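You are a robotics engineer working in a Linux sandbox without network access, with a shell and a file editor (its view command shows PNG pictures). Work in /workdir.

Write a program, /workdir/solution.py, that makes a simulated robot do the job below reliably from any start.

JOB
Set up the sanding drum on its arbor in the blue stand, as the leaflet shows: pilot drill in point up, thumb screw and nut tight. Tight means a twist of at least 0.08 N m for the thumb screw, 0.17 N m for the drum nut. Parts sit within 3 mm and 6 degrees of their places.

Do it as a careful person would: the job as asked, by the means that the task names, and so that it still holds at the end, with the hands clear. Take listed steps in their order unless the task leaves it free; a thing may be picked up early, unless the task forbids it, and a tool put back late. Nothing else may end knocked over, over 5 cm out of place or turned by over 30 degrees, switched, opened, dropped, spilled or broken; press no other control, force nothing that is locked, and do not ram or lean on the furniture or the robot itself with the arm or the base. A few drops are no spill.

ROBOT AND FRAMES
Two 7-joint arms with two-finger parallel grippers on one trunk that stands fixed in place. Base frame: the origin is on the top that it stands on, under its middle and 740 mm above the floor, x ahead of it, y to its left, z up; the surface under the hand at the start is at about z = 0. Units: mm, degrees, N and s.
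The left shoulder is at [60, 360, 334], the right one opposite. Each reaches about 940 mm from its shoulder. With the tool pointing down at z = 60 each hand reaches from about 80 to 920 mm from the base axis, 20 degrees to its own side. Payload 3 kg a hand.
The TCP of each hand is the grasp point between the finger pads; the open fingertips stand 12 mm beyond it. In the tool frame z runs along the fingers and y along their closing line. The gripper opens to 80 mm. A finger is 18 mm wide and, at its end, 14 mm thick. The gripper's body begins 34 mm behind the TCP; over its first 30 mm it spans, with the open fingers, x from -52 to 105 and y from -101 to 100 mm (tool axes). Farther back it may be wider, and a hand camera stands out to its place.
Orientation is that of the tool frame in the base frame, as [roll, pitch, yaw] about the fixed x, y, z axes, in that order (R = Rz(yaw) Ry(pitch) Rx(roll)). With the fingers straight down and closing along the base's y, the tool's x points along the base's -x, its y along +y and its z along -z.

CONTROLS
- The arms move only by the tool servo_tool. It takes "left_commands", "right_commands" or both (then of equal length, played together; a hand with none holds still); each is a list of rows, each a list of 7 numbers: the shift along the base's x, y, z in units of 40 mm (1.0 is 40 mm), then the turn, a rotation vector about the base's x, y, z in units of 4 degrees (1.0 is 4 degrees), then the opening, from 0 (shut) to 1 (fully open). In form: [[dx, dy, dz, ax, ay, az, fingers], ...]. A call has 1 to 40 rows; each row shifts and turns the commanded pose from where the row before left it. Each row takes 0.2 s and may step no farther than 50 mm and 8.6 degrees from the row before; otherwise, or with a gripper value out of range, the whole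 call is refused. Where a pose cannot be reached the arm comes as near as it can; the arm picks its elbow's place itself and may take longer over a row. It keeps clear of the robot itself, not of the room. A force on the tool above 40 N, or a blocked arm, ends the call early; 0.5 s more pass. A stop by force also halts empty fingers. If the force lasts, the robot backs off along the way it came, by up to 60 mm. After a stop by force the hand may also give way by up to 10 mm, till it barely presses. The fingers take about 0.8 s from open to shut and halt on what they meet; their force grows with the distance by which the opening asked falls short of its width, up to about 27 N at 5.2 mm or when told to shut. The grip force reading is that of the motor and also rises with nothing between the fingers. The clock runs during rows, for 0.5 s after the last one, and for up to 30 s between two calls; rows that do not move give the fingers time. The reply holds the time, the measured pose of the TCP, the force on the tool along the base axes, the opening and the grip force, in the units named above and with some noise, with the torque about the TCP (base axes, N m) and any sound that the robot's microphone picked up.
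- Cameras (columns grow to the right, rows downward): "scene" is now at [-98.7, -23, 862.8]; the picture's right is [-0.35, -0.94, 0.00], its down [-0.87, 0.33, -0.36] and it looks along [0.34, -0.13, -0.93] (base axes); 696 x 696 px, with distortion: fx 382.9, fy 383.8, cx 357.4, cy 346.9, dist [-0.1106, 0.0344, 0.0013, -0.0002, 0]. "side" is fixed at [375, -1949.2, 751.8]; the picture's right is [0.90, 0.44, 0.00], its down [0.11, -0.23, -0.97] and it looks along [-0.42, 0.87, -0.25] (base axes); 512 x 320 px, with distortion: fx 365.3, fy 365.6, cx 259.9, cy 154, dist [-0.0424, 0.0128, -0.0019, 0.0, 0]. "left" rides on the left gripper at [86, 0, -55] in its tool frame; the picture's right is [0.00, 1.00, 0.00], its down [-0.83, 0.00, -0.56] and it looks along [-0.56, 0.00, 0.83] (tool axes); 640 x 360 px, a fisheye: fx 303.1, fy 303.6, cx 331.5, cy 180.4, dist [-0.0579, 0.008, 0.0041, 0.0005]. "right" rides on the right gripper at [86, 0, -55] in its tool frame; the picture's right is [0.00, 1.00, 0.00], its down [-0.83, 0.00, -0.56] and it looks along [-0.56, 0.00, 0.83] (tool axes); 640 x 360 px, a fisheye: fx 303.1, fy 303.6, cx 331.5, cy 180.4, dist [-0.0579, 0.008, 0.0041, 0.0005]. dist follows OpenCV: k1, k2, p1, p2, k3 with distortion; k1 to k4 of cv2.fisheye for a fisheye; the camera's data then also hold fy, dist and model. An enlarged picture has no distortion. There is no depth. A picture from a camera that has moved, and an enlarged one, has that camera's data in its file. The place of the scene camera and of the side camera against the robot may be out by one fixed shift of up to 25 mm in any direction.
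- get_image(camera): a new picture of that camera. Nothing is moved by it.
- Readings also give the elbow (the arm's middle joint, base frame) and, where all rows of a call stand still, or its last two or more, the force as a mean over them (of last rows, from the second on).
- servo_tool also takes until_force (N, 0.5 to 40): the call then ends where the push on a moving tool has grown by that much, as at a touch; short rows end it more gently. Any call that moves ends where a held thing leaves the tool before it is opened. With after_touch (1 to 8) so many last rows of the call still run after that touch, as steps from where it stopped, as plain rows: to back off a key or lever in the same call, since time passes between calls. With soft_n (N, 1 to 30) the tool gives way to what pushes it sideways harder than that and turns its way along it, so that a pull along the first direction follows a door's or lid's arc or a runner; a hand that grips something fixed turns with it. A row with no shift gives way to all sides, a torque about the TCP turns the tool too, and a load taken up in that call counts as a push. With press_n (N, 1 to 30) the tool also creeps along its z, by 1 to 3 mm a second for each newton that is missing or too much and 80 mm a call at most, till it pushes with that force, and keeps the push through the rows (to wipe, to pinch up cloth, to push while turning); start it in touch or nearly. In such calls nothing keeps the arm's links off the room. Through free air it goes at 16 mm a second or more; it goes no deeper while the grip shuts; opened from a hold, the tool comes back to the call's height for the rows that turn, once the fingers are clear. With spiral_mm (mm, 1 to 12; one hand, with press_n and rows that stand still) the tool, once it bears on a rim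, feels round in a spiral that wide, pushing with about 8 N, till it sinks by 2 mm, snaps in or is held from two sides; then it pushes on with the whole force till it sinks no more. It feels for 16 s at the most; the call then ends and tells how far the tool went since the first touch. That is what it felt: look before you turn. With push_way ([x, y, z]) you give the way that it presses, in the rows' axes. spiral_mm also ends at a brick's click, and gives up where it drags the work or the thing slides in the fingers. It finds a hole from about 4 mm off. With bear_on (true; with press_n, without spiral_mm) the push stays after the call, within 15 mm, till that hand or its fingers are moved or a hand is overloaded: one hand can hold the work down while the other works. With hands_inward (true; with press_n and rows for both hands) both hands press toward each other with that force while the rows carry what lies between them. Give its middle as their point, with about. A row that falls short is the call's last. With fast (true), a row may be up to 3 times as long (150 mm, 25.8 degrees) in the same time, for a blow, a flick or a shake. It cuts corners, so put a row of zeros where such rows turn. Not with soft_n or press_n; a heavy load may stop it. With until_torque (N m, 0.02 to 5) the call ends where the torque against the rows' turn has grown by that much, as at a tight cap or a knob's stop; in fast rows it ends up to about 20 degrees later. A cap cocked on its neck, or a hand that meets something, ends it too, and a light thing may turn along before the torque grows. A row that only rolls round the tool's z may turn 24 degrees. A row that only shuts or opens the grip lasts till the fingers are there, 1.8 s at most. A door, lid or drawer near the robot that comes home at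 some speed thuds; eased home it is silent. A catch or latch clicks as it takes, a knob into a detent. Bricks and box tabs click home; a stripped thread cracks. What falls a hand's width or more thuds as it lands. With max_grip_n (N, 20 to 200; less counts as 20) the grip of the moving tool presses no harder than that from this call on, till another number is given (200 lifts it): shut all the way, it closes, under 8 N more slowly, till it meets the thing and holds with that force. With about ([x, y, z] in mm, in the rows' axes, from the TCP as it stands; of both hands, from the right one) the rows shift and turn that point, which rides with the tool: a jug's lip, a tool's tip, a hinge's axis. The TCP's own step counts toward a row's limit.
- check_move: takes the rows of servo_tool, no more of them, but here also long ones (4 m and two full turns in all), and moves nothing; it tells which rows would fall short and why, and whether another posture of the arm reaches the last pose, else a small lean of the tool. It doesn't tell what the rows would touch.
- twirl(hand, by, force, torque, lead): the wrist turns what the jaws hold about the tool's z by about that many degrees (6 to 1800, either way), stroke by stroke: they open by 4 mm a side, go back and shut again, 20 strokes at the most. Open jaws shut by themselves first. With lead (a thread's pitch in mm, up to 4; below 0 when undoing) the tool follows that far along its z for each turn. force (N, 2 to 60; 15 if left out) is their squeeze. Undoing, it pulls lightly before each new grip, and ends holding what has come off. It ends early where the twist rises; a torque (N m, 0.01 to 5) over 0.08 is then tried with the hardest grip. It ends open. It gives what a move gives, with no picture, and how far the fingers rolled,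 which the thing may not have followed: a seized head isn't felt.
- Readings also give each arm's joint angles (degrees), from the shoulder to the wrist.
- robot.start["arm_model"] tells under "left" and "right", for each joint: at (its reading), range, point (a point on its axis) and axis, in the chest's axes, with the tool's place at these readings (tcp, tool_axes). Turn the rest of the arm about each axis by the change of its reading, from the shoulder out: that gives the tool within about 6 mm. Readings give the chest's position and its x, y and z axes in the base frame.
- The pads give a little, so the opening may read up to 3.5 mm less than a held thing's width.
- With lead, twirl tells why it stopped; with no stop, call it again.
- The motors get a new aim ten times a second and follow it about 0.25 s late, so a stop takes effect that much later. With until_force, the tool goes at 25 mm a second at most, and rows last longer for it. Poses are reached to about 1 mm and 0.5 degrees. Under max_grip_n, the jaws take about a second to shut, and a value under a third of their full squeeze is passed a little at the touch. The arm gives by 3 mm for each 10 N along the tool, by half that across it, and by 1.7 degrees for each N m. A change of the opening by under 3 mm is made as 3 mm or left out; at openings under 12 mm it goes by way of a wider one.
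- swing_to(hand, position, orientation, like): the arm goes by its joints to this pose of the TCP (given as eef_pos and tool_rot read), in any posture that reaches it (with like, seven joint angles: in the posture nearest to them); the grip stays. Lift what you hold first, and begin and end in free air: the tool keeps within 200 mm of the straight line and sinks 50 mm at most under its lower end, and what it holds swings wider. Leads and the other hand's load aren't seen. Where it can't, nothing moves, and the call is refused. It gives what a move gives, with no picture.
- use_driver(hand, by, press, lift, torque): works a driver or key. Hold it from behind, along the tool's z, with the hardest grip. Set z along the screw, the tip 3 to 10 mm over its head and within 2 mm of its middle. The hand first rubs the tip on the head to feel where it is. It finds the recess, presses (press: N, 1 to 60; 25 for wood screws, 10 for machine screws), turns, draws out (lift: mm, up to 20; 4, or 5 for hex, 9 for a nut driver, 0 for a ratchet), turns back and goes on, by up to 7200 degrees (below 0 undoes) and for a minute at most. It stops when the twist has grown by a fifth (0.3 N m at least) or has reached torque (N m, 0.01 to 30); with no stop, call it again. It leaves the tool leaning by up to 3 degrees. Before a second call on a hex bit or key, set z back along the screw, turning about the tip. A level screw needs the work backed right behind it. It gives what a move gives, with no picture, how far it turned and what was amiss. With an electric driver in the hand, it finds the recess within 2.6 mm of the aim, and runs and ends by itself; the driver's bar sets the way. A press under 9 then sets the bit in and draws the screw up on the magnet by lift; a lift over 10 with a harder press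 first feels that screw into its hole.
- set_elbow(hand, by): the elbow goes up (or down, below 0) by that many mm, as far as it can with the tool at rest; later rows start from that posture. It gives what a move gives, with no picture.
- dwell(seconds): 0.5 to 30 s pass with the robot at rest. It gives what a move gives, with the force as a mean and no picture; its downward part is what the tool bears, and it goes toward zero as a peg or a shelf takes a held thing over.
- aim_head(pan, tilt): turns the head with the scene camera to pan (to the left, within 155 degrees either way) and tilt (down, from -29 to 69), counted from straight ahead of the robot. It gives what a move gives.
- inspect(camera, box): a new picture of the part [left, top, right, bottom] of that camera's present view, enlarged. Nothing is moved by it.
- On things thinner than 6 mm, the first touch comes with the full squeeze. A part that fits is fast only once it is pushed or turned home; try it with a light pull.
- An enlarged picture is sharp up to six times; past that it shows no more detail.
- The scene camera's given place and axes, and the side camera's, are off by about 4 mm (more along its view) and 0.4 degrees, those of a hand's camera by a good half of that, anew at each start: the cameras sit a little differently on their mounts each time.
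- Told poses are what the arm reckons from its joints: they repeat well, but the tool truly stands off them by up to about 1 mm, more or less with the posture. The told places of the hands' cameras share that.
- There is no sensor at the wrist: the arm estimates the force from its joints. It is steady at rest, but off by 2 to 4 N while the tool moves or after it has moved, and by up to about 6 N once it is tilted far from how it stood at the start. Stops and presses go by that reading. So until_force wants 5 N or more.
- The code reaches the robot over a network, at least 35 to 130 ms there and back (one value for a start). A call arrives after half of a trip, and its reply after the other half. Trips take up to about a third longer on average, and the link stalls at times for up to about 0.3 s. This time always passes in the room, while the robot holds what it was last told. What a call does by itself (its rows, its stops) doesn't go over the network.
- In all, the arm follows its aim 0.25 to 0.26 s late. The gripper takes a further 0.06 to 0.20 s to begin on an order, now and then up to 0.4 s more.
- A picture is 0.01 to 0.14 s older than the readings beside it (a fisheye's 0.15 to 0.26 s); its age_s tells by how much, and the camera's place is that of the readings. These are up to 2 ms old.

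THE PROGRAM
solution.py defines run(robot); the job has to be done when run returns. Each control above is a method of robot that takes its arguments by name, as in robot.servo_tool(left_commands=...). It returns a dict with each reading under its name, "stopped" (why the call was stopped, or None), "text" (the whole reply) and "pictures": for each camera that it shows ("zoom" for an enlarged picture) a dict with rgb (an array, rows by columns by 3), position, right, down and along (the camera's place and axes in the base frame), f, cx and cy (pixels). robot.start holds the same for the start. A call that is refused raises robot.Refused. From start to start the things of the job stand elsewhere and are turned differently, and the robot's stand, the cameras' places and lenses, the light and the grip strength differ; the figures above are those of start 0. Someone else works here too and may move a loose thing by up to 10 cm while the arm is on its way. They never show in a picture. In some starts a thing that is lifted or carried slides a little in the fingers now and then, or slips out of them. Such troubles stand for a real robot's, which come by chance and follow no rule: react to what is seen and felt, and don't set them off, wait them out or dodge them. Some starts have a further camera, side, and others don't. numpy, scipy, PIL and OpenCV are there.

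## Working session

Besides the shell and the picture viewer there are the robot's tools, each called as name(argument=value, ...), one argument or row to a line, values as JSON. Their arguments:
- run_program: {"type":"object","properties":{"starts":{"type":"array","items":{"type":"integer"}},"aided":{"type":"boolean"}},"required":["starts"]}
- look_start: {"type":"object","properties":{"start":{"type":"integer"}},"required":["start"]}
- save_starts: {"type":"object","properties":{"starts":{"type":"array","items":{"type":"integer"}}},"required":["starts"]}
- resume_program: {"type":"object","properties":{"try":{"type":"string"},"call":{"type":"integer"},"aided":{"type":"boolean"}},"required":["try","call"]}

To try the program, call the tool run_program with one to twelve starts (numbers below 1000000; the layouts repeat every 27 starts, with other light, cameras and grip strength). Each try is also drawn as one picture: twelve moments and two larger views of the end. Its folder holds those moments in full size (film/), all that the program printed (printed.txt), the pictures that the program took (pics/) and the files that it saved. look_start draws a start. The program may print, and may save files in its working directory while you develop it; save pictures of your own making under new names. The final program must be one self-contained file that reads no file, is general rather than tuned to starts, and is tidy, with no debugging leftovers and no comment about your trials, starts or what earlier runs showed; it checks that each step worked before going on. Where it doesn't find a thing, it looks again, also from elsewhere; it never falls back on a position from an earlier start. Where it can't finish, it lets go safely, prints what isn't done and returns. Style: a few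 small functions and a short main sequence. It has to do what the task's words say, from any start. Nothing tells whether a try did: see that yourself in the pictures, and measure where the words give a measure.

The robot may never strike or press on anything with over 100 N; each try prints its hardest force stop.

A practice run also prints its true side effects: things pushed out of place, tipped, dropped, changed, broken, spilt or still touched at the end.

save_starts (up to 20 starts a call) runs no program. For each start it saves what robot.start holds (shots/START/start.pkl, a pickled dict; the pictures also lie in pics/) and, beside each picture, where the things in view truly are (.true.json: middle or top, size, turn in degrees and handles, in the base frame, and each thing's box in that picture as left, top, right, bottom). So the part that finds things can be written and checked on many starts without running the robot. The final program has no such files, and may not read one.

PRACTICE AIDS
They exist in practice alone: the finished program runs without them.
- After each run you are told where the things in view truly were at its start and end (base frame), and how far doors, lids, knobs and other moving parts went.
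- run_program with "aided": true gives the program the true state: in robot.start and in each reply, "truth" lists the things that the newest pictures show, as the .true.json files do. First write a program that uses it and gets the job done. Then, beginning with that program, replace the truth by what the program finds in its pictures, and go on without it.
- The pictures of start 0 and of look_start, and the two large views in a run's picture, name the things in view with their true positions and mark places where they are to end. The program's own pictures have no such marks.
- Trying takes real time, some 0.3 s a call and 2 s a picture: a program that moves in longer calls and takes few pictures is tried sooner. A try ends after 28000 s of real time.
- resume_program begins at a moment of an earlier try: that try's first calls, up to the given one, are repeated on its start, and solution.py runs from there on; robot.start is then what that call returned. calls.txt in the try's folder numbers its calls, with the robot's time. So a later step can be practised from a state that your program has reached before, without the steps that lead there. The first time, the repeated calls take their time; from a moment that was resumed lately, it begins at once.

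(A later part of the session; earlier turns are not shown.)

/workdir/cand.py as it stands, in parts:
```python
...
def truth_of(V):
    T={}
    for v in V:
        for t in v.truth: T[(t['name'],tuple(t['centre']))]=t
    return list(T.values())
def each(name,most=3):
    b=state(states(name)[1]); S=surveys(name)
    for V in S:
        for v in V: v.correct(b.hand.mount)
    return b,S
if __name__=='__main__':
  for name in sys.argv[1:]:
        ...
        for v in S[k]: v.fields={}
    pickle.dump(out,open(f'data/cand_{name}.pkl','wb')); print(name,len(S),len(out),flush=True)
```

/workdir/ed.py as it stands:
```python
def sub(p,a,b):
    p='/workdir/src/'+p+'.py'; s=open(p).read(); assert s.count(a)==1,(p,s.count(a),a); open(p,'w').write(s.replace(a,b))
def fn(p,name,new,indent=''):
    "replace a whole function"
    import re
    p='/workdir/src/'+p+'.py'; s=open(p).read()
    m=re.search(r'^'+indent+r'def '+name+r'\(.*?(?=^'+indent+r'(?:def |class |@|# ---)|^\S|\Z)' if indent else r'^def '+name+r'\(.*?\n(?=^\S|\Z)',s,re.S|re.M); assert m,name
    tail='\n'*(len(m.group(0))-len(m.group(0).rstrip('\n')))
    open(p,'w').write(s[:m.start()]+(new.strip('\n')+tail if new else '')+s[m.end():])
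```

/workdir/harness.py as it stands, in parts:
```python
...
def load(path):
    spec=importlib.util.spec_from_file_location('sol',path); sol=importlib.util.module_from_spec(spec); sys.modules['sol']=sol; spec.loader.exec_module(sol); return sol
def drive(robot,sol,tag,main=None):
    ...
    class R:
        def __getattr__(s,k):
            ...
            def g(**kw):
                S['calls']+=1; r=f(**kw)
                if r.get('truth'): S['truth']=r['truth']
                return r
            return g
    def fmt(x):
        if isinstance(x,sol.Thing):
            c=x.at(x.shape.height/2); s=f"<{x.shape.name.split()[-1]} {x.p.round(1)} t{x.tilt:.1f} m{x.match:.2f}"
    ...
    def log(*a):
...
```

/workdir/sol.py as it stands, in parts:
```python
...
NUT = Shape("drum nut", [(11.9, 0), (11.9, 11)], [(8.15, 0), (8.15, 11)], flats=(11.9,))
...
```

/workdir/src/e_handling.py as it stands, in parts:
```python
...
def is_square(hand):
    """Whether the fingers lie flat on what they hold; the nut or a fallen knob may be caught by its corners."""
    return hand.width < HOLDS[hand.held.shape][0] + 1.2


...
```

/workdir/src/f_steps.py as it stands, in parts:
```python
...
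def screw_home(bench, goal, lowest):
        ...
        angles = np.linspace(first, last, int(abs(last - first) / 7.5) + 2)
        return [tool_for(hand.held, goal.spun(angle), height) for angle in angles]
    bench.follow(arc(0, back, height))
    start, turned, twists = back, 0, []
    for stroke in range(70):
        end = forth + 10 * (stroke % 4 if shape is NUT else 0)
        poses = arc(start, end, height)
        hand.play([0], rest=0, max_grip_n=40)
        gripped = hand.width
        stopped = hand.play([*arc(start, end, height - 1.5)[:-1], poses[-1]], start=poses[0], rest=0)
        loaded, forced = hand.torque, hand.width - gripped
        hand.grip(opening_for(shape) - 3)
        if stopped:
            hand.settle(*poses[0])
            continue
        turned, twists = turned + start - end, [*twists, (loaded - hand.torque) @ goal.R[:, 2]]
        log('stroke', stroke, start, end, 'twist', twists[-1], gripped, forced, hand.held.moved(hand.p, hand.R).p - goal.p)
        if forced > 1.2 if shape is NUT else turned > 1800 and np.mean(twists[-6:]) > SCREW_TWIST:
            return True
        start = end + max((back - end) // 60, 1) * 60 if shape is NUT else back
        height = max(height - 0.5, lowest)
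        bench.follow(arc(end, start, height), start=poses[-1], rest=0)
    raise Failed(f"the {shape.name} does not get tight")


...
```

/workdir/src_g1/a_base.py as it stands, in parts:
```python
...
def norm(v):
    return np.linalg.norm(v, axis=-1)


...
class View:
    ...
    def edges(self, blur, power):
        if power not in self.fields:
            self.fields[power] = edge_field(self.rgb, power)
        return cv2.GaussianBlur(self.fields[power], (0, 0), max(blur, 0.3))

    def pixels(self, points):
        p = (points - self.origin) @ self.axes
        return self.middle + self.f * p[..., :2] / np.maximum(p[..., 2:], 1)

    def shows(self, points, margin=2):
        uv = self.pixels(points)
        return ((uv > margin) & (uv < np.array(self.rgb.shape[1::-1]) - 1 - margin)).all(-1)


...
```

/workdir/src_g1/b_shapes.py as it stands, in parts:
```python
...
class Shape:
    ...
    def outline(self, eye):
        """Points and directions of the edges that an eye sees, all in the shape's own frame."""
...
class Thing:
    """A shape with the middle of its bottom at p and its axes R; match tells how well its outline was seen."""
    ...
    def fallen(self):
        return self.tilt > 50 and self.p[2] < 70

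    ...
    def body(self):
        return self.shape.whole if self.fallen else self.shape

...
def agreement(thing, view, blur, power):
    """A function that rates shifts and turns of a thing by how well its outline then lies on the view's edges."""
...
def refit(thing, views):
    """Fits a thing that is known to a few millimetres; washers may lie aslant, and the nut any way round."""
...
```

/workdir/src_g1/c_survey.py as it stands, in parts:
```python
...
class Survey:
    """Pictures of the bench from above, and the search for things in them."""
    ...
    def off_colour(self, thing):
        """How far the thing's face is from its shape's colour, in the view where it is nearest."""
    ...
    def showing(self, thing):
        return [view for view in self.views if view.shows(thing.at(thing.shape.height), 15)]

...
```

```bash
cd /workdir && sed -n '/STEP mount drum nut/,$p' logs/g1_2.txt | cut -c1-170 | grep -v -E "last look|plan |place risks"; for l in 1 12 14 15; do grep -A40 "STEP mount drum nut" logs/g1_$l.txt | grep -E " stroke | slid | twisted " | awk '{if($4=="stroke") printf "%s/%s %s w%s z%s; ", $6,$7,$9,$10,$NF; else printf "%s %s %s; ",$4,$5,($4=="twisted"?$6:"")}'; echo; done
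```

```text
897s c460 v95 STEP mount drum nut 100.50
904s c464 v97 examined <nut [ 432.8 -291.    -0.3] t0.5 m0.50 err[-0.2 -0.1 -0.8] T(t0 y-2)>
917s c472 v98 short -0.11 F [-0.5  1.6  0.9] M [-0.35 -0.1   0.13]
918s c473 v98 gripped 23.50 [ 0.3  0.  14.9]
918s c474 v99 in hand <nut [ 432.3 -290.8    0. ] t0.0 m0.43 err[-0.7 -0.8 -0.5] T(t0 y-7)> change 0.41 [-0.46  0.31  0.48] 0.61 0.47 0.52 w 23.50 TRUE[-0.6  0.5  8.9]
927s c479 v100 in hand <nut [ 405.1 -125.6  210.6] t0.3 m0.43 err[-0.9 -0.6  0.1] T(t0 y-20)> change 0.60 [-3.49 -0.32  2.29] 1.61 0.41 0.49 w 23.50 TRUE[-0.7  0.4  9.5]
927s c480 v101 holder <spindle [ 355.2 -134.5   55. ] t0.0 m0.39 err[0.2 0.5 0. ] T(t0 y-90)> [-0.32  0.12  0.  ]
943s c491 v101 stopped stopped in row 3 (right hand): the force on the tool changed by as much as  [ 355.6 -133.6  179.9] F [-0.3  1.5  1.7] M [-0.13 -0.12  0.07]
943s c491 v101 slid 9.50 F [-0.3  1.5  1.7] M [-0.13 -0.12  0.07]
953s c492 v101 stopped stopped in row 4 (right hand): it sank and bears again, or is held from two [ 355.3 -137.3  176.8] F [-1.3  3.7  0.4] M [-0.04 -0.19 -0.09]
953s c492 v101 twisted None 6.40
965s c495 v101 stroke 0 90 -70 twist -0.01 23.50 [0.93 0.04 6.3 ]
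977s c498 v101 stroke 1 50 -60 twist 0.02 26.70 [ 1.46 -1.77  4.9 ]
986s c504 v103 confirm <nut [ 355.4 -134.4  159.8] t0.2 m0.50 err[ 0.4  0.6 -0.7] T(t0 y65)> [-0.14  0.21  4.26]
998s c512 v104 short 0.03 F [-0.5  0.1  1.2] M [-0.06 -0.17  0.01]
999s c513 v104 gripped 23.50 [ 0.07  0.   15.04]
999s c514 v105 in hand <nut [ 355.3 -134.5  159.8] t0.0 m0.37 err[ 0.3  0.5 -0.7] T(t0 y72)> change 0.72 [-0.56 -0.49  0.04] 1.01 0.27 0.28 w 23.50 TRUE[0.5 0.4 8.8]
1001s c515 v105 stopped stopped in row 4 (right hand): the force on the tool changed by as much as  [ 355.3 -134.3  174.8] F [-1.1 -0.4  1.3] M [ 0.02 -0.16  0.01]
1001s c515 v105 slid 4.26 F [-1.1 -0.4  1.3] M [ 0.02 -0.16  0.01]
1014s c518 v105 stroke 0 90 -90 twist -0.01 23.50 [-0.03 -0.15  3.76]
1029s c521 v105 stroke 1 90 -80 twist 0.20 23.50 [-0.    0.16  3.96]
1041s c524 v105 stroke 2 40 -70 twist -0.06 23.50 [-0.24 -0.02  2.96]
1052s c527 v105 stroke 3 50 -60 twist 0.00 23.50 [-0.46 -0.1   2.66]
1066s c530 v105 stroke 4 60 -90 twist -0.17 23.50 [-0.47 -0.3   2.06]
1081s c533 v105 stroke 5 90 -80 twist 0.09 23.50 [-0.41 -0.25  1.86]
1094s c536 v105 stroke 6 40 -70 twist 0.10 23.50 [-0.12  0.06  1.26]
1106s c539 v105 stroke 7 50 -60 twist 0.09 23.50 [0.04 0.03 0.26]
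1118s c542 v105 stroke 8 60 -90 twist 0.17 23.50 [-0.06 -0.15  0.46]
1132s c545 v105 stroke 9 90 -80 twist 0.28 25.90 [-0.39  0.06 -1.74]
1143s c551 v107 confirm <nut [ 355.3 -134.5  154.8] t0.2 m0.48 err[ 0.3  0.5 -0.7] T(t0 y-51)> [-0.23  0.03 -0.68]
1160s c561 v108 short 0.56 F [ 0.8 -1.1 -1.7] M [ 0.02 -0.18  0.38]
1161s c562 v108 gripped 17.00 [ 0.27  0.   26.76]
1161s c563 v109 in hand <screw [ 353.9 -137.6   96.8] t90.0 m0.49 y-91 err[-0.3  0.5 -0.2] T(t90 y-4)> change 0.35 [-0.39  0.21  0.56] 0.89 0.40 0.41 w 17.00 TRUE[ 0.5  0
1170s c570 v110 centred <screw [ 355.4 -137.7   97. ] t90.0 m0.59 y-91 err[0.1 0.3 0. ] T(t90 y-1)> [ 0.   -0.14  0.17]
1170s c570 v110 PRINT The sanding drum is set up.
1174s c571 v110 FINAL [arbor[355.0, -135.0, 110.0] drill[355.0, -135.0, 144.0] washer[355.0, -135.0, 115.0] ring[355.0, -135.0, 135.0] ring[355.0, -135.0, 123.0] ring[356
1174s c571 v110 END real 2074 cpu 145
slid 6.20 ; 90/-70 0.00 w23.80 z]; 50/-60 -0.07 w23.80 z]; 60/-50 0.02 w23.80 z]; 70/-40 -0.07 w26.90 z]; slid 3.93 ; 90/-90 -0.06 w23.80 z3.33]; 90/-80 0.06 w23.80 z3.52]; 40/-70 0.05 w23.80 z3.03]; 50/-60 0.00 w23.80 z2.43]; 60/-90 0.05 w23.80 z1.93]; 90/-80 -0.05 w23.80 z0.93]; 40/-70 0.04 w23.80 z0.83]; 50/-60 0.09 w26.50 z-0.07]; 
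slid 6.70 ; 90/-70 0.05 w23.40 z6.69]; 50/-60 -0.04 w23.40 z5.59]; 60/-50 0.00 w23.40 z5.69]; 70/-40 0.05 w23.40 z]; 80/-70 0.24 w23.40 z4.69]; 50/-60 0.01 w23.40 z3.89]; 60/-50 0.08 w23.40 z]; 70/-40 0.08 w23.40 z3.09]; 80/-70 -0.05 w23.40 z2.29]; 50/-60 0.06 w23.40 z2.09]; 60/-50 0.08 w23.40 z]; 70/-40 -0.03 w23.40 z1.39]; 80/-70 -0.06 w26.00 z]; 
slid 6.29 ; 90/-90 0.02 w23.10 z]; 90/-80 0.11 w23.10 z5.61]; 40/-70 0.01 w23.10 z5.21]; 50/-60 0.10 w23.10 z5.21]; 60/-90 0.03 w23.10 z]; 90/-80 0.08 w23.10 z]; 40/-70 0.08 w23.10 z]; 50/-60 0.08 w23.10 z2.51]; 60/-90 0.08 w23.10 z1.51]; 90/-80 0.00 w23.10 z1.31]; 40/-70 0.24 w26.50 z0.61]; 
slid 5.57 ; slid 5.44 ; 90/-90 0.02 w23.70 z5.64]; 90/-80 -0.02 w23.70 z4.54]; 40/-70 0.04 w23.70 z4.74]; 50/-60 0.05 w23.70 z3.34]; 60/-90 0.01 w23.70 z2.94]; 90/-80 0.01 w23.70 z3.04]; 40/-70 -0.01 w23.70 z2.14]; 50/-60 -0.02 w23.70 z1.54]; 60/-90 0.11 w23.70 z1.64]; 90/-80 0.04 w23.70 z1.24]; 40/-70 -0.38 w24.10 z-0.06]; 50/-60 0.12 w27.00 z-0.06]; 
```

```bash
cd /workdir && cat > /tmp/e.py <<'EOF'
from ed import *
sub('f_steps','''        gripped = hand.width
''','''        square = is_square(hand)
''')
sub('f_steps','''        loaded, forced = hand.torque, hand.width - gripped
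''','''        loaded, forced = hand.torque, square and not is_square(hand)
        log('width', square, hand.width)
''')
sub('f_steps',"twists[-1], gripped, forced,","twists[-1], forced,")
sub('f_steps',"if forced > 1.2 if shape is NUT","if forced if shape is NUT")
sub('f_steps',"max((back - end) // 60, 1) * 60 if shape is NUT","max((back - end) // 60, 1) * 60 - 20 * (stroke % 3) * (not square) if shape is NUT")
EOF
python3 /tmp/e.py; python3 - <<'EOF'
s=open('/workdir/harness.py').read()
s=s.replace("""                if r.get('truth'): S['truth']=r['truth']
""","""                if r.get('truth'): S['truth']=r['truth']
                for key in r:
                    if 'sound' in key and r[key]: out.write(f"{S['t']:.0f}s c{S['calls']} v{S['n']-1} SOUND {r[key]}\\n")
""")
open('/workdir/harness.py','w').write(s)
EOF
grep -o "sound[^']*" -i runs/046_start8/printed.txt | head -2; python3 - <<'EOF'
import pickle
d=pickle.load(open('/workdir/shots/0/start.pkl','rb')); print([k for k in d])
EOF
grep -il sound runs/*/calls.txt | head -3; cat /tmp/c1.txt /tmp/c2.txt
```

```text
['stopped', 'text', 't', 'left_eef_pos', 'left_tool_rot', 'left_wrist_force', 'left_ft_torque', 'left_grip_width', 'left_finger_force', 'left_joint angles', 'left_elbow', 'right_eef_pos', 'right_tool_rot', 'right_wrist_force', 'right_ft_torque', 'right_grip_width', 'right_finger_force', 'right_joint angles', 'right_elbow', 'chest position', 'chest axes', 'head pan, tilt', 'pictures', 'arm_model']
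```

```bash
cd /workdir && python3 - <<'EOF'
s=open('/workdir/harness.py').read()
s=s.replace("""                for key in r:
                    if 'sound' in key and r[key]: out.write(f"{S['t']:.0f}s c{S['calls']} v{S['n']-1} SOUND {r[key]}\\n")
""","""                for l in str(r.get('text')).split('\\n'):
                    if any(w in l.lower() for w in ('sound','microph','heard','thud','crack','click')): out.write(f"{S['t']:.0f}s c{S['calls']} v{S['n']-1} SOUND {l[:100]}\\n")
""")
open('/workdir/harness.py','w').write(s)
EOF
sleep 420; cat /tmp/c1.txt /tmp/c2.txt; free -m
```

```text
g1_8 17 228
g1_14 10 221
               total        used        free      shared  buff/cache   available
Mem:            3984        1639        2237          13         338        2345
Swap:              0           0           0
```

```bash
cd /workdir && cat > feat.py <<'EOF'
"features of the candidates"
from cand import *
SH={s.name:s for s in PARTS}
def pmatch(t,views,power,blur=.2):
    rated=[agreement(t,v,blur,power) for v in views]
    return sum(r(np.zeros((1,6)))[0] for r,_ in rated)/max(sum(c for _,c in rated),20)
def shifted(t,views,d):
    rated=[agreement(t,v,.2,1) for v in views]
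    a=np.radians(np.arange(0,360,30)); ch=np.pad(d*np.c_[np.cos(a),np.sin(a)],[(0,0),(0,4)])
    return sum((r(ch) for r,_ in rated),np.zeros(12))/max(sum(c for _,c in rated),20)
def parts(t,views):
    "match by direction of the edges (4 bins) and by rim"
    S=np.zeros(4); N=np.zeros(4)
    for v in views:
        E=v.edges(.2*v.f/norm(t.p-v.origin),1); P,A=t.body.outline((v.origin-t.p)@t.R); P=t.p+P@t.R.T; A=A@t.R.T; k=v.shows(P); P,A=P[k],A[k]
        if not len(P): continue
        uv=v.pixels(P); du,dv=(v.pixels(P+.1*A)-uv).T; c,s=cv2.remap(E,uv[None].astype(np.float32),None,1)[0].T
        m=(c*(dv*dv-du*du)-2*s*du*dv)/(du*du+dv*dv+1e-12); b=(np.degrees(np.arctan2(A[:,1],A[:,0]))%180//45).astype(int)%4
        np.add.at(S,b,m); np.add.at(N,b,1)
    return S/np.maximum(N,1)
if __name__=='__main__':
  for name in sys.argv[1:]:
    b,S=each(name); C=pickle.load(open(f'data/cand_{name}.pkl','rb')); out=[]
    for k in sorted({c[0] for c in C}):
        s=Survey(S[k]); T=truth_of(S[k])
        for c in [c for c in C if c[0]==k]:
            t=Thing(SH[c[1]],c[7],c[8],c[9]); V=s.showing(t)
            if not V or t.match<.25: continue
            mid=t.at(t.shape.height/2) if t.shape is not DRILL else t.at(55)
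            near=min(T,key=lambda x:norm((mid-x['centre'])[:2])); d=norm((mid-near['centre'])[:2])
            out.append(dict(log=name,k=k,name=c[1],kind=c[2],rank=c[3],score=c[6],p=t.p,R=t.R,tilt=t.tilt,m=t.match,off=s.off_colour(t),near=near['name'],d=d,dz=mid[2]-near['centre'][2],ttilt=near['tilt'],
                m5=pmatch(t,V,.5),m75=pmatch(t,V,.75),sh=shifted(t,V,3),parts=parts(t,V),n=len(V),low=t.lowest,stand=b.stand.p))
        for v in S[k]: v.fields={}
    pickle.dump(out,open(f'data/feat_{name}.pkl','wb')); print(name,len(out),flush=True)
EOF
OMP_NUM_THREADS=1 python3 feat.py g1_8 g1_14; cat /tmp/c1.txt /tmp/c2.txt
```

```text
g1_8 208
g1_14 199
g1_8 17 228
g1_14 10 221
```

```bash
cd /workdir && cat > fa.py <<'EOF'
import pickle,glob,sys,numpy as np
np.set_printoptions(precision=2,suppress=True,linewidth=200)
F=[r for f in sorted(glob.glob('/workdir/data/feat_*.pkl')) for r in pickle.load(open(f,'rb'))]
for r in F:
    r['s']=r['m']-2*r['off']; r['true']=r['near']==r['name'] and r['d']<6; r['dist']=r['m']-r['sh'].mean(); r['dmax']=r['m']-r['sh'].max()
def show(R,n=99):
    seen=set()
    for r in R[:]:
        key=(r['log'],r['name'],r['kind'],tuple((r['p'][:2]//25)))
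        if key in seen: continue
        seen.add(key)
        if len(seen)>n: break
        print(r['log'][3:],r['k'],r['name'].split()[0][:5] if 'wash' in r['name'] else r['name'].split()[-1],r['kind'][0],r['rank'],r['p'].round().astype(int),'t%.0f s%.2f off%.2f m5 %.2f dist%.2f dmax%.2f'%(r['tilt'],r['s'],r['off'],r['m5'],r['dist'],r['dmax']),r['parts'],r['near'].split()[-1] if r['d']<20 else '')
EOF
python3 - <<'EOF'
from fa import *
print('TRUE'); show(sorted([r for r in F if r['true']],key=lambda r:r['s']),14)
print('FALSE up'); show(sorted([r for r in F if not r['true'] and r['kind']=='up'],key=lambda r:-r['s']),25)
print('FALSE fallen'); show(sorted([r for r in F if not r['true'] and r['kind']!='up'],key=lambda r:-r['s']),16)
EOF
```

```text
TRUE
8 0 ring u 4 [ 418 -242    0] t14 s0.45 off0.00 m5 2.27 dist0.17 dmax0.14 [0.38 0.69 0.22 0.55] ring
8 16 brass u 0 [ 400 -269   14] t26 s0.47 off0.00 m5 2.95 dist0.15 dmax0.09 [0.37 0.48 0.5  0.53] washer
8 0 arbor u 2 [623 168   0] t0 s0.57 off0.00 m5 3.79 dist0.29 dmax0.11 [0.65 0.58 0.53 0.5 ] arbor
14 1 ring u 2 [ 251 -232    0] t3 s0.68 off0.00 m5 2.48 dist0.20 dmax0.13 [0.67 0.7  0.69 0.67] ring
14 2 ring u 0 [ 310 -303    0] t2 s0.70 off0.00 m5 2.67 dist0.20 dmax0.16 [0.65 0.74 0.73 0.66] ring
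14 0 arbor u 0 [156 115   0] t0 s0.71 off0.00 m5 4.71 dist0.41 dmax0.33 [0.69 0.61 0.77 0.82] arbor
14 2 ring u 2 [ 173 -293    0] t3 s0.71 off0.00 m5 2.85 dist0.23 dmax0.16 [0.72 0.68 0.73 0.73] ring
8 0 ring u 1 [ 333 -197   -3] t3 s0.76 off0.00 m5 3.62 dist0.23 dmax0.15 [0.74 0.79 0.79 0.74] ring
8 0 ring u 0 [183 -84  -1] t2 s0.80 off0.00 m5 4.44 dist0.25 dmax0.19 [0.8  0.82 0.82 0.76] ring
14 0 nut u 0 [ 177 -218    1] t17 s0.80 off0.00 m5 6.68 dist0.27 dmax0.22 [0.88 0.78 0.8  0.79] nut
14 0 sleeve u 0 [155 -72   1] t0 s0.82 off0.00 m5 4.94 dist0.18 dmax0.15 [0.79 0.82 0.84 0.81] sleeve
8 0 nut u 0 [465 -86   2] t18 s0.83 off0.00 m5 10.09 dist0.29 dmax0.20 [0.81 0.83 0.89 0.79] nut
14 0 screw u 0 [256  60  22] t0 s0.86 off0.00 m5 6.17 dist0.30 dmax0.26 [0.9  0.82 0.84 0.88] screw
8 0 screw u 0 [305  59  22] t0 s0.86 off0.00 m5 6.71 dist0.33 dmax0.29 [0.89 0.88 0.8  0.88] screw
FALSE up
14 1 wide u 2 [ 173 -293    1] t15 s0.67 off0.00 m5 2.31 dist0.11 dmax0.05 [0.66 0.74 0.65 0.63] ring
14 0 wide u 2 [ 250 -231    0] t17 s0.67 off0.00 m5 2.50 dist0.12 dmax0.08 [0.69 0.72 0.61 0.66] ring
8 0 wide u 1 [183 -83   3] t14 s0.65 off0.00 m5 3.24 dist0.12 dmax0.07 [0.61 0.79 0.64 0.56] ring
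14 1 wide u 1 [ 311 -302    4] t26 s0.63 off0.00 m5 2.11 dist0.09 dmax0.03 [0.59 0.67 0.68 0.57] ring
8 1 brass u 6 [464 365   7] t39 s0.62 off0.02 m5 5.32 dist0.18 dmax0.13 [0.76 0.32 0.75 0.78] 
14 1 screw u 6 [ 747 -239   22] t0 s0.58 off0.00 m5 4.54 dist0.18 dmax-0.01 [0.75 0.7  0.15 0.62] 
8 16 brass u 2 [ 593 -227   19] t26 s0.58 off0.01 m5 4.03 dist0.06 dmax-0.02 [0.72 0.64 0.61 0.62] 
8 0 wide u 3 [ 334 -197    4] t32 s0.57 off0.00 m5 2.45 dist0.10 dmax0.02 [0.51 0.69 0.6  0.46] ring
8 0 brass u 2 [ 571 -222   23] t6 s0.56 off0.00 m5 3.03 dist0.10 dmax0.05 [0.51 0.67 0.54 0.51] 
8 2 ring u 3 [ 404 -352   20] t6 s0.55 off0.03 m5 3.89 dist0.14 dmax0.12 [0.62 0.59 0.6  0.67] sleeve
14 1 brass u 2 [ 510 -273   20] t24 s0.54 off0.00 m5 2.70 dist0.09 dmax0.02 [0.48 0.57 0.57 0.54] 
8 16 screw u 2 [ 763 -247   22] t2 s0.53 off0.00 m5 5.58 dist0.20 dmax0.06 [0.29 0.7  0.8  0.49] 
14 1 screw u 5 [258 165  22] t1 s0.53 off0.00 m5 4.86 dist0.16 dmax0.09 [0.53 0.58 0.54 0.5 ] 
14 0 brass u 3 [ 507 -276   20] t20 s0.52 off0.01 m5 2.48 dist0.10 dmax0.03 [0.42 0.55 0.61 0.57] 
8 16 brass u 4 [464 307   7] t42 s0.51 off0.05 m5 4.61 dist0.23 dmax0.13 [0.66 0.48 0.45 0.79] 
14 1 screw u 1 [308 289  22] t1 s0.51 off0.11 m5 4.38 dist0.35 dmax0.28 [0.85 0.68 0.64 0.8 ] 
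8 2 ring u 0 [465 -85  -1] t10 s0.50 off0.00 m5 3.48 dist0.07 dmax0.04 [0.45 0.5  0.54 0.51] nut
8 1 screw u 6 [ 736 -246   22] t2 s0.46 off0.03 m5 4.58 dist0.18 dmax0.06 [0.21 0.7  0.74 0.51] 
8 1 ring u 7 [283 307   2] t18 s0.45 off0.00 m5 2.87 dist0.12 dmax0.08 [0.58 0.32 0.39 0.51] 
8 16 wide u 3 [280 309  10] t42 s0.45 off0.00 m5 2.70 dist0.12 dmax0.04 [0.4  0.41 0.47 0.5 ] 
8 16 screw u 3 [305 164  22] t0 s0.44 off0.00 m5 4.77 dist0.11 dmax0.02 [0.39 0.49 0.49 0.4 ] 
8 2 ring u 2 [281 373   0] t13 s0.44 off0.00 m5 3.58 dist0.15 dmax0.10 [0.49 0.43 0.33 0.48] 
8 1 wide u 9 [ 52 280   2] t28 s0.43 off0.00 m5 3.28 dist0.11 dmax0.03 [0.47 0.53 0.19 0.57] 
8 16 ring u 2 [278 376  -3] t5 s0.43 off0.00 m5 4.10 dist0.13 dmax0.10 [0.52 0.3  0.38 0.52] 
14 1 wide u 11 [ 53 280  10] t24 s0.42 off0.00 m5 2.16 dist0.11 dmax0.03 [0.6  0.47 0.19 0.47] 
FALSE fallen
8 16 nut f 2 [ 551 -212   12] t60 s0.95 off0.00 m5 11.87 dist0.22 dmax-0.00 [0.99 0.95 0.95 0.93] 
8 16 nut f 0 [ 551 -225   10] t61 s0.93 off0.00 m5 10.30 dist0.17 dmax0.02 [0.92 0.91 0.89 0.99] 
14 2 nut f 0 [381 137  20] t90 s0.89 off0.03 m5 7.00 dist0.24 dmax0.00 [0.   0.   0.94 0.  ] 
14 9 nut f 0 [ 480 -265   13] t70 s0.86 off0.00 m5 7.33 dist0.19 dmax0.02 [0.89 0.77 0.92 0.63] 
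14 9 nut f 1 [ 502 -356   15] t110 s0.86 off0.02 m5 5.96 dist0.22 dmax0.02 [0.73 0.86 0.93 0.94] 
8 16 nut f 1 [ 548 -257   19] t118 s0.85 off0.03 m5 8.63 dist0.23 dmax0.01 [0.   0.9  0.92 0.  ] 
14 2 ring f 0 [ 798 -679   18] t90 s0.81 off0.00 m5 6.86 dist0.23 dmax0.01 [ 0.91 -0.41  0.    0.92] 
14 2 nut f 2 [ 553 -666   14] t90 s0.77 off0.01 m5 11.15 dist0.13 dmax0.01 [1.   0.   0.   0.78] 
14 1 screw f 0 [ 755 -238   39] t58 s0.77 off0.00 m5 4.91 dist0.23 dmax0.05 [0.9  0.81 0.61 0.93] 
14 1 nut f 1 [ 767 -634   16] t90 s0.77 off0.09 m5 4.39 dist0.16 dmax0.01 [0.94 0.   0.   0.  ] 
8 16 drill f 2 [421  74  19] t96 s0.76 off0.01 m5 6.95 dist0.34 dmax0.03 [-0.09  0.95  0.    0.29] 
8 1 nut f 2 [ 346 -206   11] t86 s0.74 off0.02 m5 6.77 dist0.28 dmax-0.00 [0.   0.8  0.77 0.  ] 
8 16 ring f 2 [ 535 -249   17] t63 s0.73 off0.03 m5 4.88 dist0.18 dmax0.00 [0.43 0.87 0.88 0.9 ] 
14 1 ring f 0 [ 778 -645   21] t89 s0.72 off0.03 m5 2.89 dist0.11 dmax0.01 [ 0.92  0.   -0.53  0.  ] 
8 16 ring f 1 [ 535 -291   17] t63 s0.72 off0.04 m5 4.84 dist0.18 dmax0.00 [0.45 0.86 0.88 0.84] 
14 9 nut f 2 [ 476 -230   17] t108 s0.71 off0.04 m5 5.31 dist0.20 dmax-0.00 [0.78 0.73 0.8  0.81] 
```

```bash
cd /workdir && sleep 500; cat /tmp/c1.txt /tmp/c2.txt; cat lyd.py | head -30; ls logs | grep -v state | grep -E "^(e|f|d)[0-9]" | tr '\n' ' '
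```

```text
g1_8 17 228
g1_16 14 222
g1_14 10 221
g1_15 8 228
"surveys with dropped things"
from st import *
import glob,re
def surveys(tag):
    V,T=logged(tag); b=state(sorted(glob.glob(f'/workdir/logs/{tag}_c*.state'),key=lambda f:int(re.findall(r'_c(\d+)',f)[-1]))[0].split('/')[-1][:-6])
    ns=[n for n in sorted(V) if abs(V[n].p[2]-375)<12 and V[n].rgb.shape[0]>0 and abs(V[n].tool[2,2]+.985)<.005 and abs(V[n].tool[1,0])>.95]
    out=[]
    for k in range(0,len(ns)-11,12):
        vs=[V[n] for n in ns[k:k+12]]
        for v in vs: v.correct(b.hand.mount)
        out.append(vs)
    return b,out
def truth(vs):
    D={}
    for v in vs:
        for t in v.truth: D[(t['name'],tuple(t['centre']))]=t
    return list(D.values())
d2_0.pkl d2_0.txt d2_12.pkl d2_12.txt d2_15.pkl d2_15.txt d2_2.pkl d2_2.txt d2_5.pkl d2_5.txt d2_8.pkl d2_8.txt f1_x169.first f1_x169.pkl f1_x169.txt f2_x280.first f2_x280.pkl f2_x280.txt 
```

```bash
cd /workdir && cat > cand2.py <<'EOF'
from cand import *
for name in sys.argv[1:]:
    b,S=each(name); out=[]; first=Survey(S[0])
    for k in sorted({len(S)//2,len(S)-1}):
        s=Survey(S[k]); T=truth_of(S[k])
        for shape in RESTS:
            lies=[t for t in T if t['name']==shape.name and t['tilt']>50 and t['centre'][2]<60]
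            if not lies: continue
            for r,g in enumerate([g for g in s.fallen(shape,first) if s.off_colour(g)<.2][:4]):
                t=refit(g,s.showing(g)); out.append((k,shape.name,'fallen',r,g.p,g.R,g.match,t.p,t.R,t.match))
        for v in S[k]: v.fields={}
    pickle.dump(out,open(f'data/cand_{name}.pkl','wb')); print(name,len(S),len(out),flush=True)
EOF
sleep 200; cat /tmp/c1.txt /tmp/c2.txt; OMP_NUM_THREADS=1 timeout 370 python3 feat.py g1_15 g1_16
```

```text
g1_8 17 228
g1_16 14 222
g1_1 3 167
g1_14 10 221
g1_15 8 228
g1_15 212
g1_16 196
```

```bash
cd /workdir && pkill -f cand.py; cat /tmp/c1.txt /tmp/c2.txt; (OMP_NUM_THREADS=1 nohup sh -c "python3 cand2.py d2_0 d2_2 d2_5; python3 feat.py d2_0 d2_2 d2_5 g1_1" > /tmp/c1.txt 2>&1 &) ; sleep 2; (OMP_NUM_THREADS=1 nohup sh -c "python3 cand2.py d2_8 d2_12 d2_15; python3 feat.py d2_8 d2_12 d2_15" > /tmp/c2.txt 2>&1 &); python3 - <<'EOF'
from fa import *
F=[r for r in F if (abs(r['p']-r['stand'])<430).all() and r['log'] in('g1_15','g1_16')]
print('TRUE'); show(sorted([r for r in F if r['true']],key=lambda r:r['dmax']),10)
print('FALSE up'); show(sorted([r for r in F if not r['true'] and r['kind']=='up' and r['s']>.4],key=lambda r:-r['dmax']),14)
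print('FALSE fallen'); show(sorted([r for r in F if not r['true'] and r['kind']!='up' and r['s']>.3],key=lambda r:-r['dmax']),8)
EOF
```

```text
g1_8 17 228
g1_16 14 222
g1_1 3 167
g1_14 10 221
g1_15 8 228
TRUE
15 0 sleeve u 0 [ 264 -254    0] t0 s0.78 off0.00 m5 3.57 dist0.13 dmax0.09 [0.79 0.74 0.85 0.73] sleeve
15 1 ring u 2 [ 427 -400   -2] t6 s0.71 off0.00 m5 2.52 dist0.16 dmax0.09 [0.7  0.72 0.72 0.71] ring
16 1 ring u 3 [376  48   1] t8 s0.54 off0.00 m5 2.16 dist0.14 dmax0.12 [0.55 0.61 0.58 0.44] ring
15 2 ring u 2 [ 282 -332   -1] t5 s0.74 off0.00 m5 2.29 dist0.16 dmax0.12 [0.75 0.75 0.73 0.71] ring
15 7 brass u 1 [549 -97  10] t16 s0.68 off0.00 m5 4.72 dist0.19 dmax0.13 [0.69 0.65 0.72 0.68] washer
16 2 ring u 0 [ 415 -180    1] t4 s0.75 off0.00 m5 3.62 dist0.20 dmax0.14 [0.74 0.75 0.77 0.74] ring
16 0 sleeve u 0 [ 467 -335    2] t0 s0.83 off0.00 m5 5.21 dist0.16 dmax0.14 [0.81 0.87 0.83 0.84] sleeve
15 1 ring u 0 [503  58  -1] t5 s0.79 off0.00 m5 4.63 dist0.19 dmax0.14 [0.76 0.78 0.79 0.84] ring
16 1 ring u 1 [227  24   0] t3 s0.70 off0.00 m5 2.94 dist0.20 dmax0.16 [0.72 0.69 0.72 0.68] ring
16 0 ring u 2 [375  48   1] t5 s0.69 off0.00 m5 2.92 dist0.20 dmax0.16 [0.69 0.68 0.7  0.68] ring
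FALSE up
16 0 screw u 2 [356 296  22] t1 s0.42 off0.13 m5 4.14 dist0.32 dmax0.27 [0.73 0.61 0.66 0.68] 
15 7 screw u 1 [352 241  22] t1 s0.48 off0.11 m5 3.87 dist0.31 dmax0.26 [0.77 0.63 0.7  0.71] 
15 7 screw u 0 [282 241  22] t1 s0.49 off0.10 m5 4.17 dist0.30 dmax0.25 [0.8  0.63 0.63 0.72] 
16 13 screw u 2 [307 168  22] t1 s0.60 off0.00 m5 5.03 dist0.21 dmax0.11 [0.57 0.63 0.63 0.56] 
16 1 screw u 6 [ 756 -214   22] t2 s0.53 off0.01 m5 4.25 dist0.19 dmax0.10 [0.26 0.72 0.55 0.69] 
15 2 ring u 3 [ 371 -452    1] t6 s0.59 off0.01 m5 3.56 dist0.11 dmax0.10 [0.58 0.59 0.57 0.66] nut
15 0 screw u 5 [305 117  22] t0 s0.53 off0.00 m5 4.29 dist0.15 dmax0.09 [0.46 0.48 0.63 0.55] 
16 2 wide u 2 [227  25   3] t14 s0.61 off0.00 m5 2.34 dist0.16 dmax0.08 [0.47 0.69 0.63 0.46] ring
15 2 wide u 2 [ 371 -454    7] t16 s0.46 off0.01 m5 3.65 dist0.09 dmax0.08 [0.4  0.52 0.56 0.41] nut
15 1 wide u 1 [505  60  -3] t11 s0.69 off0.00 m5 3.82 dist0.12 dmax0.07 [0.56 0.62 0.83 0.74] ring
15 2 wide u 3 [ 427 -401   -2] t24 s0.70 off0.00 m5 2.32 dist0.11 dmax0.07 [0.67 0.71 0.71 0.71] ring
16 2 ring u 3 [247 -88   1] t8 s0.41 off0.02 m5 3.51 dist0.10 dmax0.07 [0.43 0.54 0.47 0.38] nut
15 1 wide u 10 [353 263   5] t40 s0.41 off0.00 m5 1.84 dist0.10 dmax0.07 [0.48 0.46 0.32 0.38] 
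15 7 ring u 7 [278 259   6] t22 s0.46 off0.00 m5 2.38 dist0.09 dmax0.06 [0.6  0.33 0.32 0.55] 
FALSE fallen
15 7 sleeve f 2 [ 342 -258   22] t91 s0.33 off0.03 m5 -0.01 dist0.42 dmax0.39 [ 0.    0.11  0.12 -0.15] 
15 1 screw f 0 [283 262  42] t79 s0.48 off0.02 m5 4.85 dist0.24 dmax0.17 [0.59 0.27 0.58 0.57] 
15 1 screw f 1 [352 261  44] t79 s0.45 off0.03 m5 4.15 dist0.23 dmax0.16 [0.5  0.35 0.52 0.63] 
16 1 screw f 1 [363 -79  58] t174 s0.40 off0.00 m5 3.10 dist0.20 dmax0.15 [0.29 0.36 0.45 0.52] arbor
15 1 screw f 2 [459 265  43] t91 s0.42 off0.00 m5 2.84 dist0.24 dmax0.14 [0.   0.11 0.   0.5 ] 
16 1 ring f 2 [ 778 -215   19] t100 s0.41 off0.14 m5 3.45 dist0.27 dmax0.07 [0.73 0.81 0.23 0.81] 
16 13 ring f 2 [ 768 -219   19] t101 s0.39 off0.16 m5 3.87 dist0.26 dmax0.06 [0.74 0.83 0.23 0.82] 
15 7 drill f 1 [424  23  10] t90 s0.78 off0.00 m5 5.50 dist0.29 dmax0.06 [0.03 0.   0.94 0.15] 
```

```bash
cd /workdir && sleep 330; cat /tmp/c1.txt /tmp/c2.txt; python3 - <<'EOF'
from fa import *
F=[r for r in F if (abs(r['p']-r['stand'])<430).all()]
print('TRUE wide'); show(sorted([r for r in F if r['true'] and r['name']=='wide washer'],key=lambda r:r['dmax']),10)
print('TRUE fallen'); show(sorted([r for r in F if r['true'] and r['kind']!='up'],key=lambda r:-r['s']),30)
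EOF
```

```text
d2_0 3 24
d2_8 3 24
d2_12 3 24
TRUE wide
15 1 wide u 13 [457 104   7] t21 s0.72 off0.00 m5 4.06 dist0.26 dmax0.16 [0.68 0.69 0.8  0.7 ] washer
16 2 wide u 6 [424 197  10] t20 s0.70 off0.00 m5 4.30 dist0.32 dmax0.17 [0.76 0.67 0.66 0.73] washer
8 0 wide u 0 [500 158  -5] t2 s0.89 off0.00 m5 6.36 dist0.26 dmax0.18 [0.91 0.86 0.87 0.91] washer
14 0 wide u 0 [468 123   1] t1 s0.90 off0.00 m5 6.32 dist0.28 dmax0.23 [0.87 0.85 0.92 0.93] washer
15 0 wide u 0 [433 109  12] t3 s0.88 off0.00 m5 8.98 dist0.34 dmax0.29 [0.79 0.92 0.95 0.87] washer
TRUE fallen
```

```bash
cd /workdir && sleep 240; cat /tmp/c1.txt /tmp/c2.txt; python3 - <<'EOF'
from fa import *
F=[r for r in F if (abs(r['p']-r['stand'])<430).all() and r['log'][0]=='d']
print('TRUE fallen'); show(sorted([r for r in F if r['true'] and r['kind']!='up'],key=lambda r:(r['name'],-r['s'])),30)
print('FALSE fallen'); show(sorted([r for r in F if not r['true'] and r['s']>.4],key=lambda r:(r['name'],-r['s'])),22)
EOF
```

```text
d2_0 3 24
d2_2 3 24
d2_5 3 24
d2_0 23
d2_2 18
d2_5 20
g1_1 148
d2_8 3 24
d2_12 3 24
d2_15 3 16
d2_8 15
d2_12 13
d2_15 14
TRUE fallen
8 1 drill f 1 [158 -72   3] t84 s0.74 off0.00 m5 6.01 dist0.21 dmax0.06 [0.21 0.85 0.   0.31] drill
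5 1 drill f 0 [107 109   3] t89 s0.72 off0.00 m5 5.65 dist0.24 dmax0.09 [0.8  0.15 0.48 0.  ] drill
8 2 drill f 0 [167  33  15] t96 s0.69 off0.00 m5 5.22 dist0.16 dmax0.03 [0.18 0.81 0.   0.22] drill
15 2 drill f 1 [244  35   0] t89 s0.69 off0.00 m5 4.01 dist0.23 dmax0.05 [0.15 0.   0.82 0.  ] drill
0 1 drill f 0 [173  77   8] t93 s0.68 off0.00 m5 4.53 dist0.25 dmax0.05 [0.   0.19 0.   0.81] drill
15 2 drill f 0 [184 123   1] t89 s0.68 off0.00 m5 3.95 dist0.22 dmax0.05 [0.15 0.   0.81 0.  ] drill
0 2 drill f 1 [270  37   4] t90 s0.66 off0.00 m5 4.44 dist0.22 dmax0.02 [0.   0.11 0.   0.8 ] drill
2 1 drill f 1 [ 149 -120   12] t95 s0.61 off0.00 m5 4.39 dist0.17 dmax0.04 [0.05 0.73 0.04 0.14] drill
2 2 drill f 0 [196 -26   0] t89 s0.61 off0.00 m5 3.88 dist0.14 dmax0.07 [0.   0.73 0.   0.12] drill
12 2 drill f 0 [174 -25   4] t91 s0.57 off0.00 m5 4.13 dist0.14 dmax0.03 [0.71 0.   0.11 0.  ] drill
12 1 drill f 3 [ 71 -39   4] t91 s0.57 off0.00 m5 3.90 dist0.16 dmax0.03 [0.71 0.   0.09 0.  ] drill
5 1 arbor f 0 [246 -44  14] t86 s0.52 off0.00 m5 2.25 dist0.17 dmax0.08 [0.74 0.5  0.56 0.52] arbor
8 1 arbor f 0 [86 28  5] t81 s0.44 off0.00 m5 2.40 dist0.19 dmax0.15 [0.35 0.57 0.32 0.38] arbor
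12 2 arbor f 0 [125   8   9] t83 s0.39 off0.00 m5 2.24 dist0.18 dmax0.14 [0.28 0.36 0.53 0.28] arbor
0 1 screw f 0 [234  95  23] t176 s0.62 off0.00 m5 5.35 dist0.31 dmax0.21 [0.57 0.59 0.7  0.59] screw
15 2 screw f 0 [162  39  23] t179 s0.61 off0.02 m5 5.13 dist0.36 dmax0.27 [0.61 0.59 0.71 0.67] screw
8 2 screw f 0 [235  59   3] t68 s0.60 off0.00 m5 4.09 dist0.37 dmax0.31 [0.68 0.66 0.52 0.48] screw
5 1 screw f 0 [233  26  -3] t53 s0.53 off0.00 m5 5.10 dist0.26 dmax0.14 [0.64 0.54 0.46 0.52] screw
5 2 screw f 0 [233  23  10] t93 s0.51 off0.00 m5 4.38 dist0.32 dmax0.23 [0.57 0.19 0.53 0.  ] screw
12 1 screw f 0 [186  77   8] t90 s0.50 off0.00 m5 3.96 dist0.34 dmax0.21 [0.   0.47 0.   0.61] screw
2 2 screw f 2 [274  69  -1] t54 s0.45 off0.00 m5 3.07 dist0.27 dmax0.19 [0.59 0.49 0.43 0.34] screw
FALSE fallen
2 2 drill f 1 [ 151 -112    7] t91 s0.57 off0.00 m5 4.11 dist0.16 dmax0.03 [0.   0.67 0.   0.14] drill
2 1 ring f 3 [762 277  20] t53 s0.60 off0.02 m5 8.03 dist0.18 dmax-0.01 [0.54 0.7  0.71 0.53] 
2 2 ring f 0 [ 498 -107   19] t103 s0.60 off0.03 m5 5.25 dist0.23 dmax0.01 [0.51 0.66 0.8  0.43] 
2 2 ring f 2 [499 -88  21] t103 s0.58 off0.01 m5 4.95 dist0.20 dmax-0.02 [0.66 0.59 0.71 0.25] 
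2 2 ring f 1 [471 -37  22] t79 s0.56 off0.02 m5 3.60 dist0.23 dmax0.00 [0.68 0.66 0.69 0.11] 
5 1 screw f 1 [448 258  52] t115 s0.45 off0.00 m5 3.29 dist0.10 dmax0.02 [ 0.7   0.7  -0.05  0.76] 
15 1 screw f 2 [352 260  48] t80 s0.45 off0.03 m5 4.28 dist0.22 dmax0.16 [0.5  0.36 0.54 0.62] 
2 1 screw f 2 [379 255  60] t115 s0.43 off0.00 m5 3.51 dist0.11 dmax0.03 [0.63 0.51 0.14 0.66] 
0 1 screw f 3 [355 263  42] t79 s0.43 off0.04 m5 3.86 dist0.24 dmax0.14 [0.51 0.33 0.5  0.61] 
```

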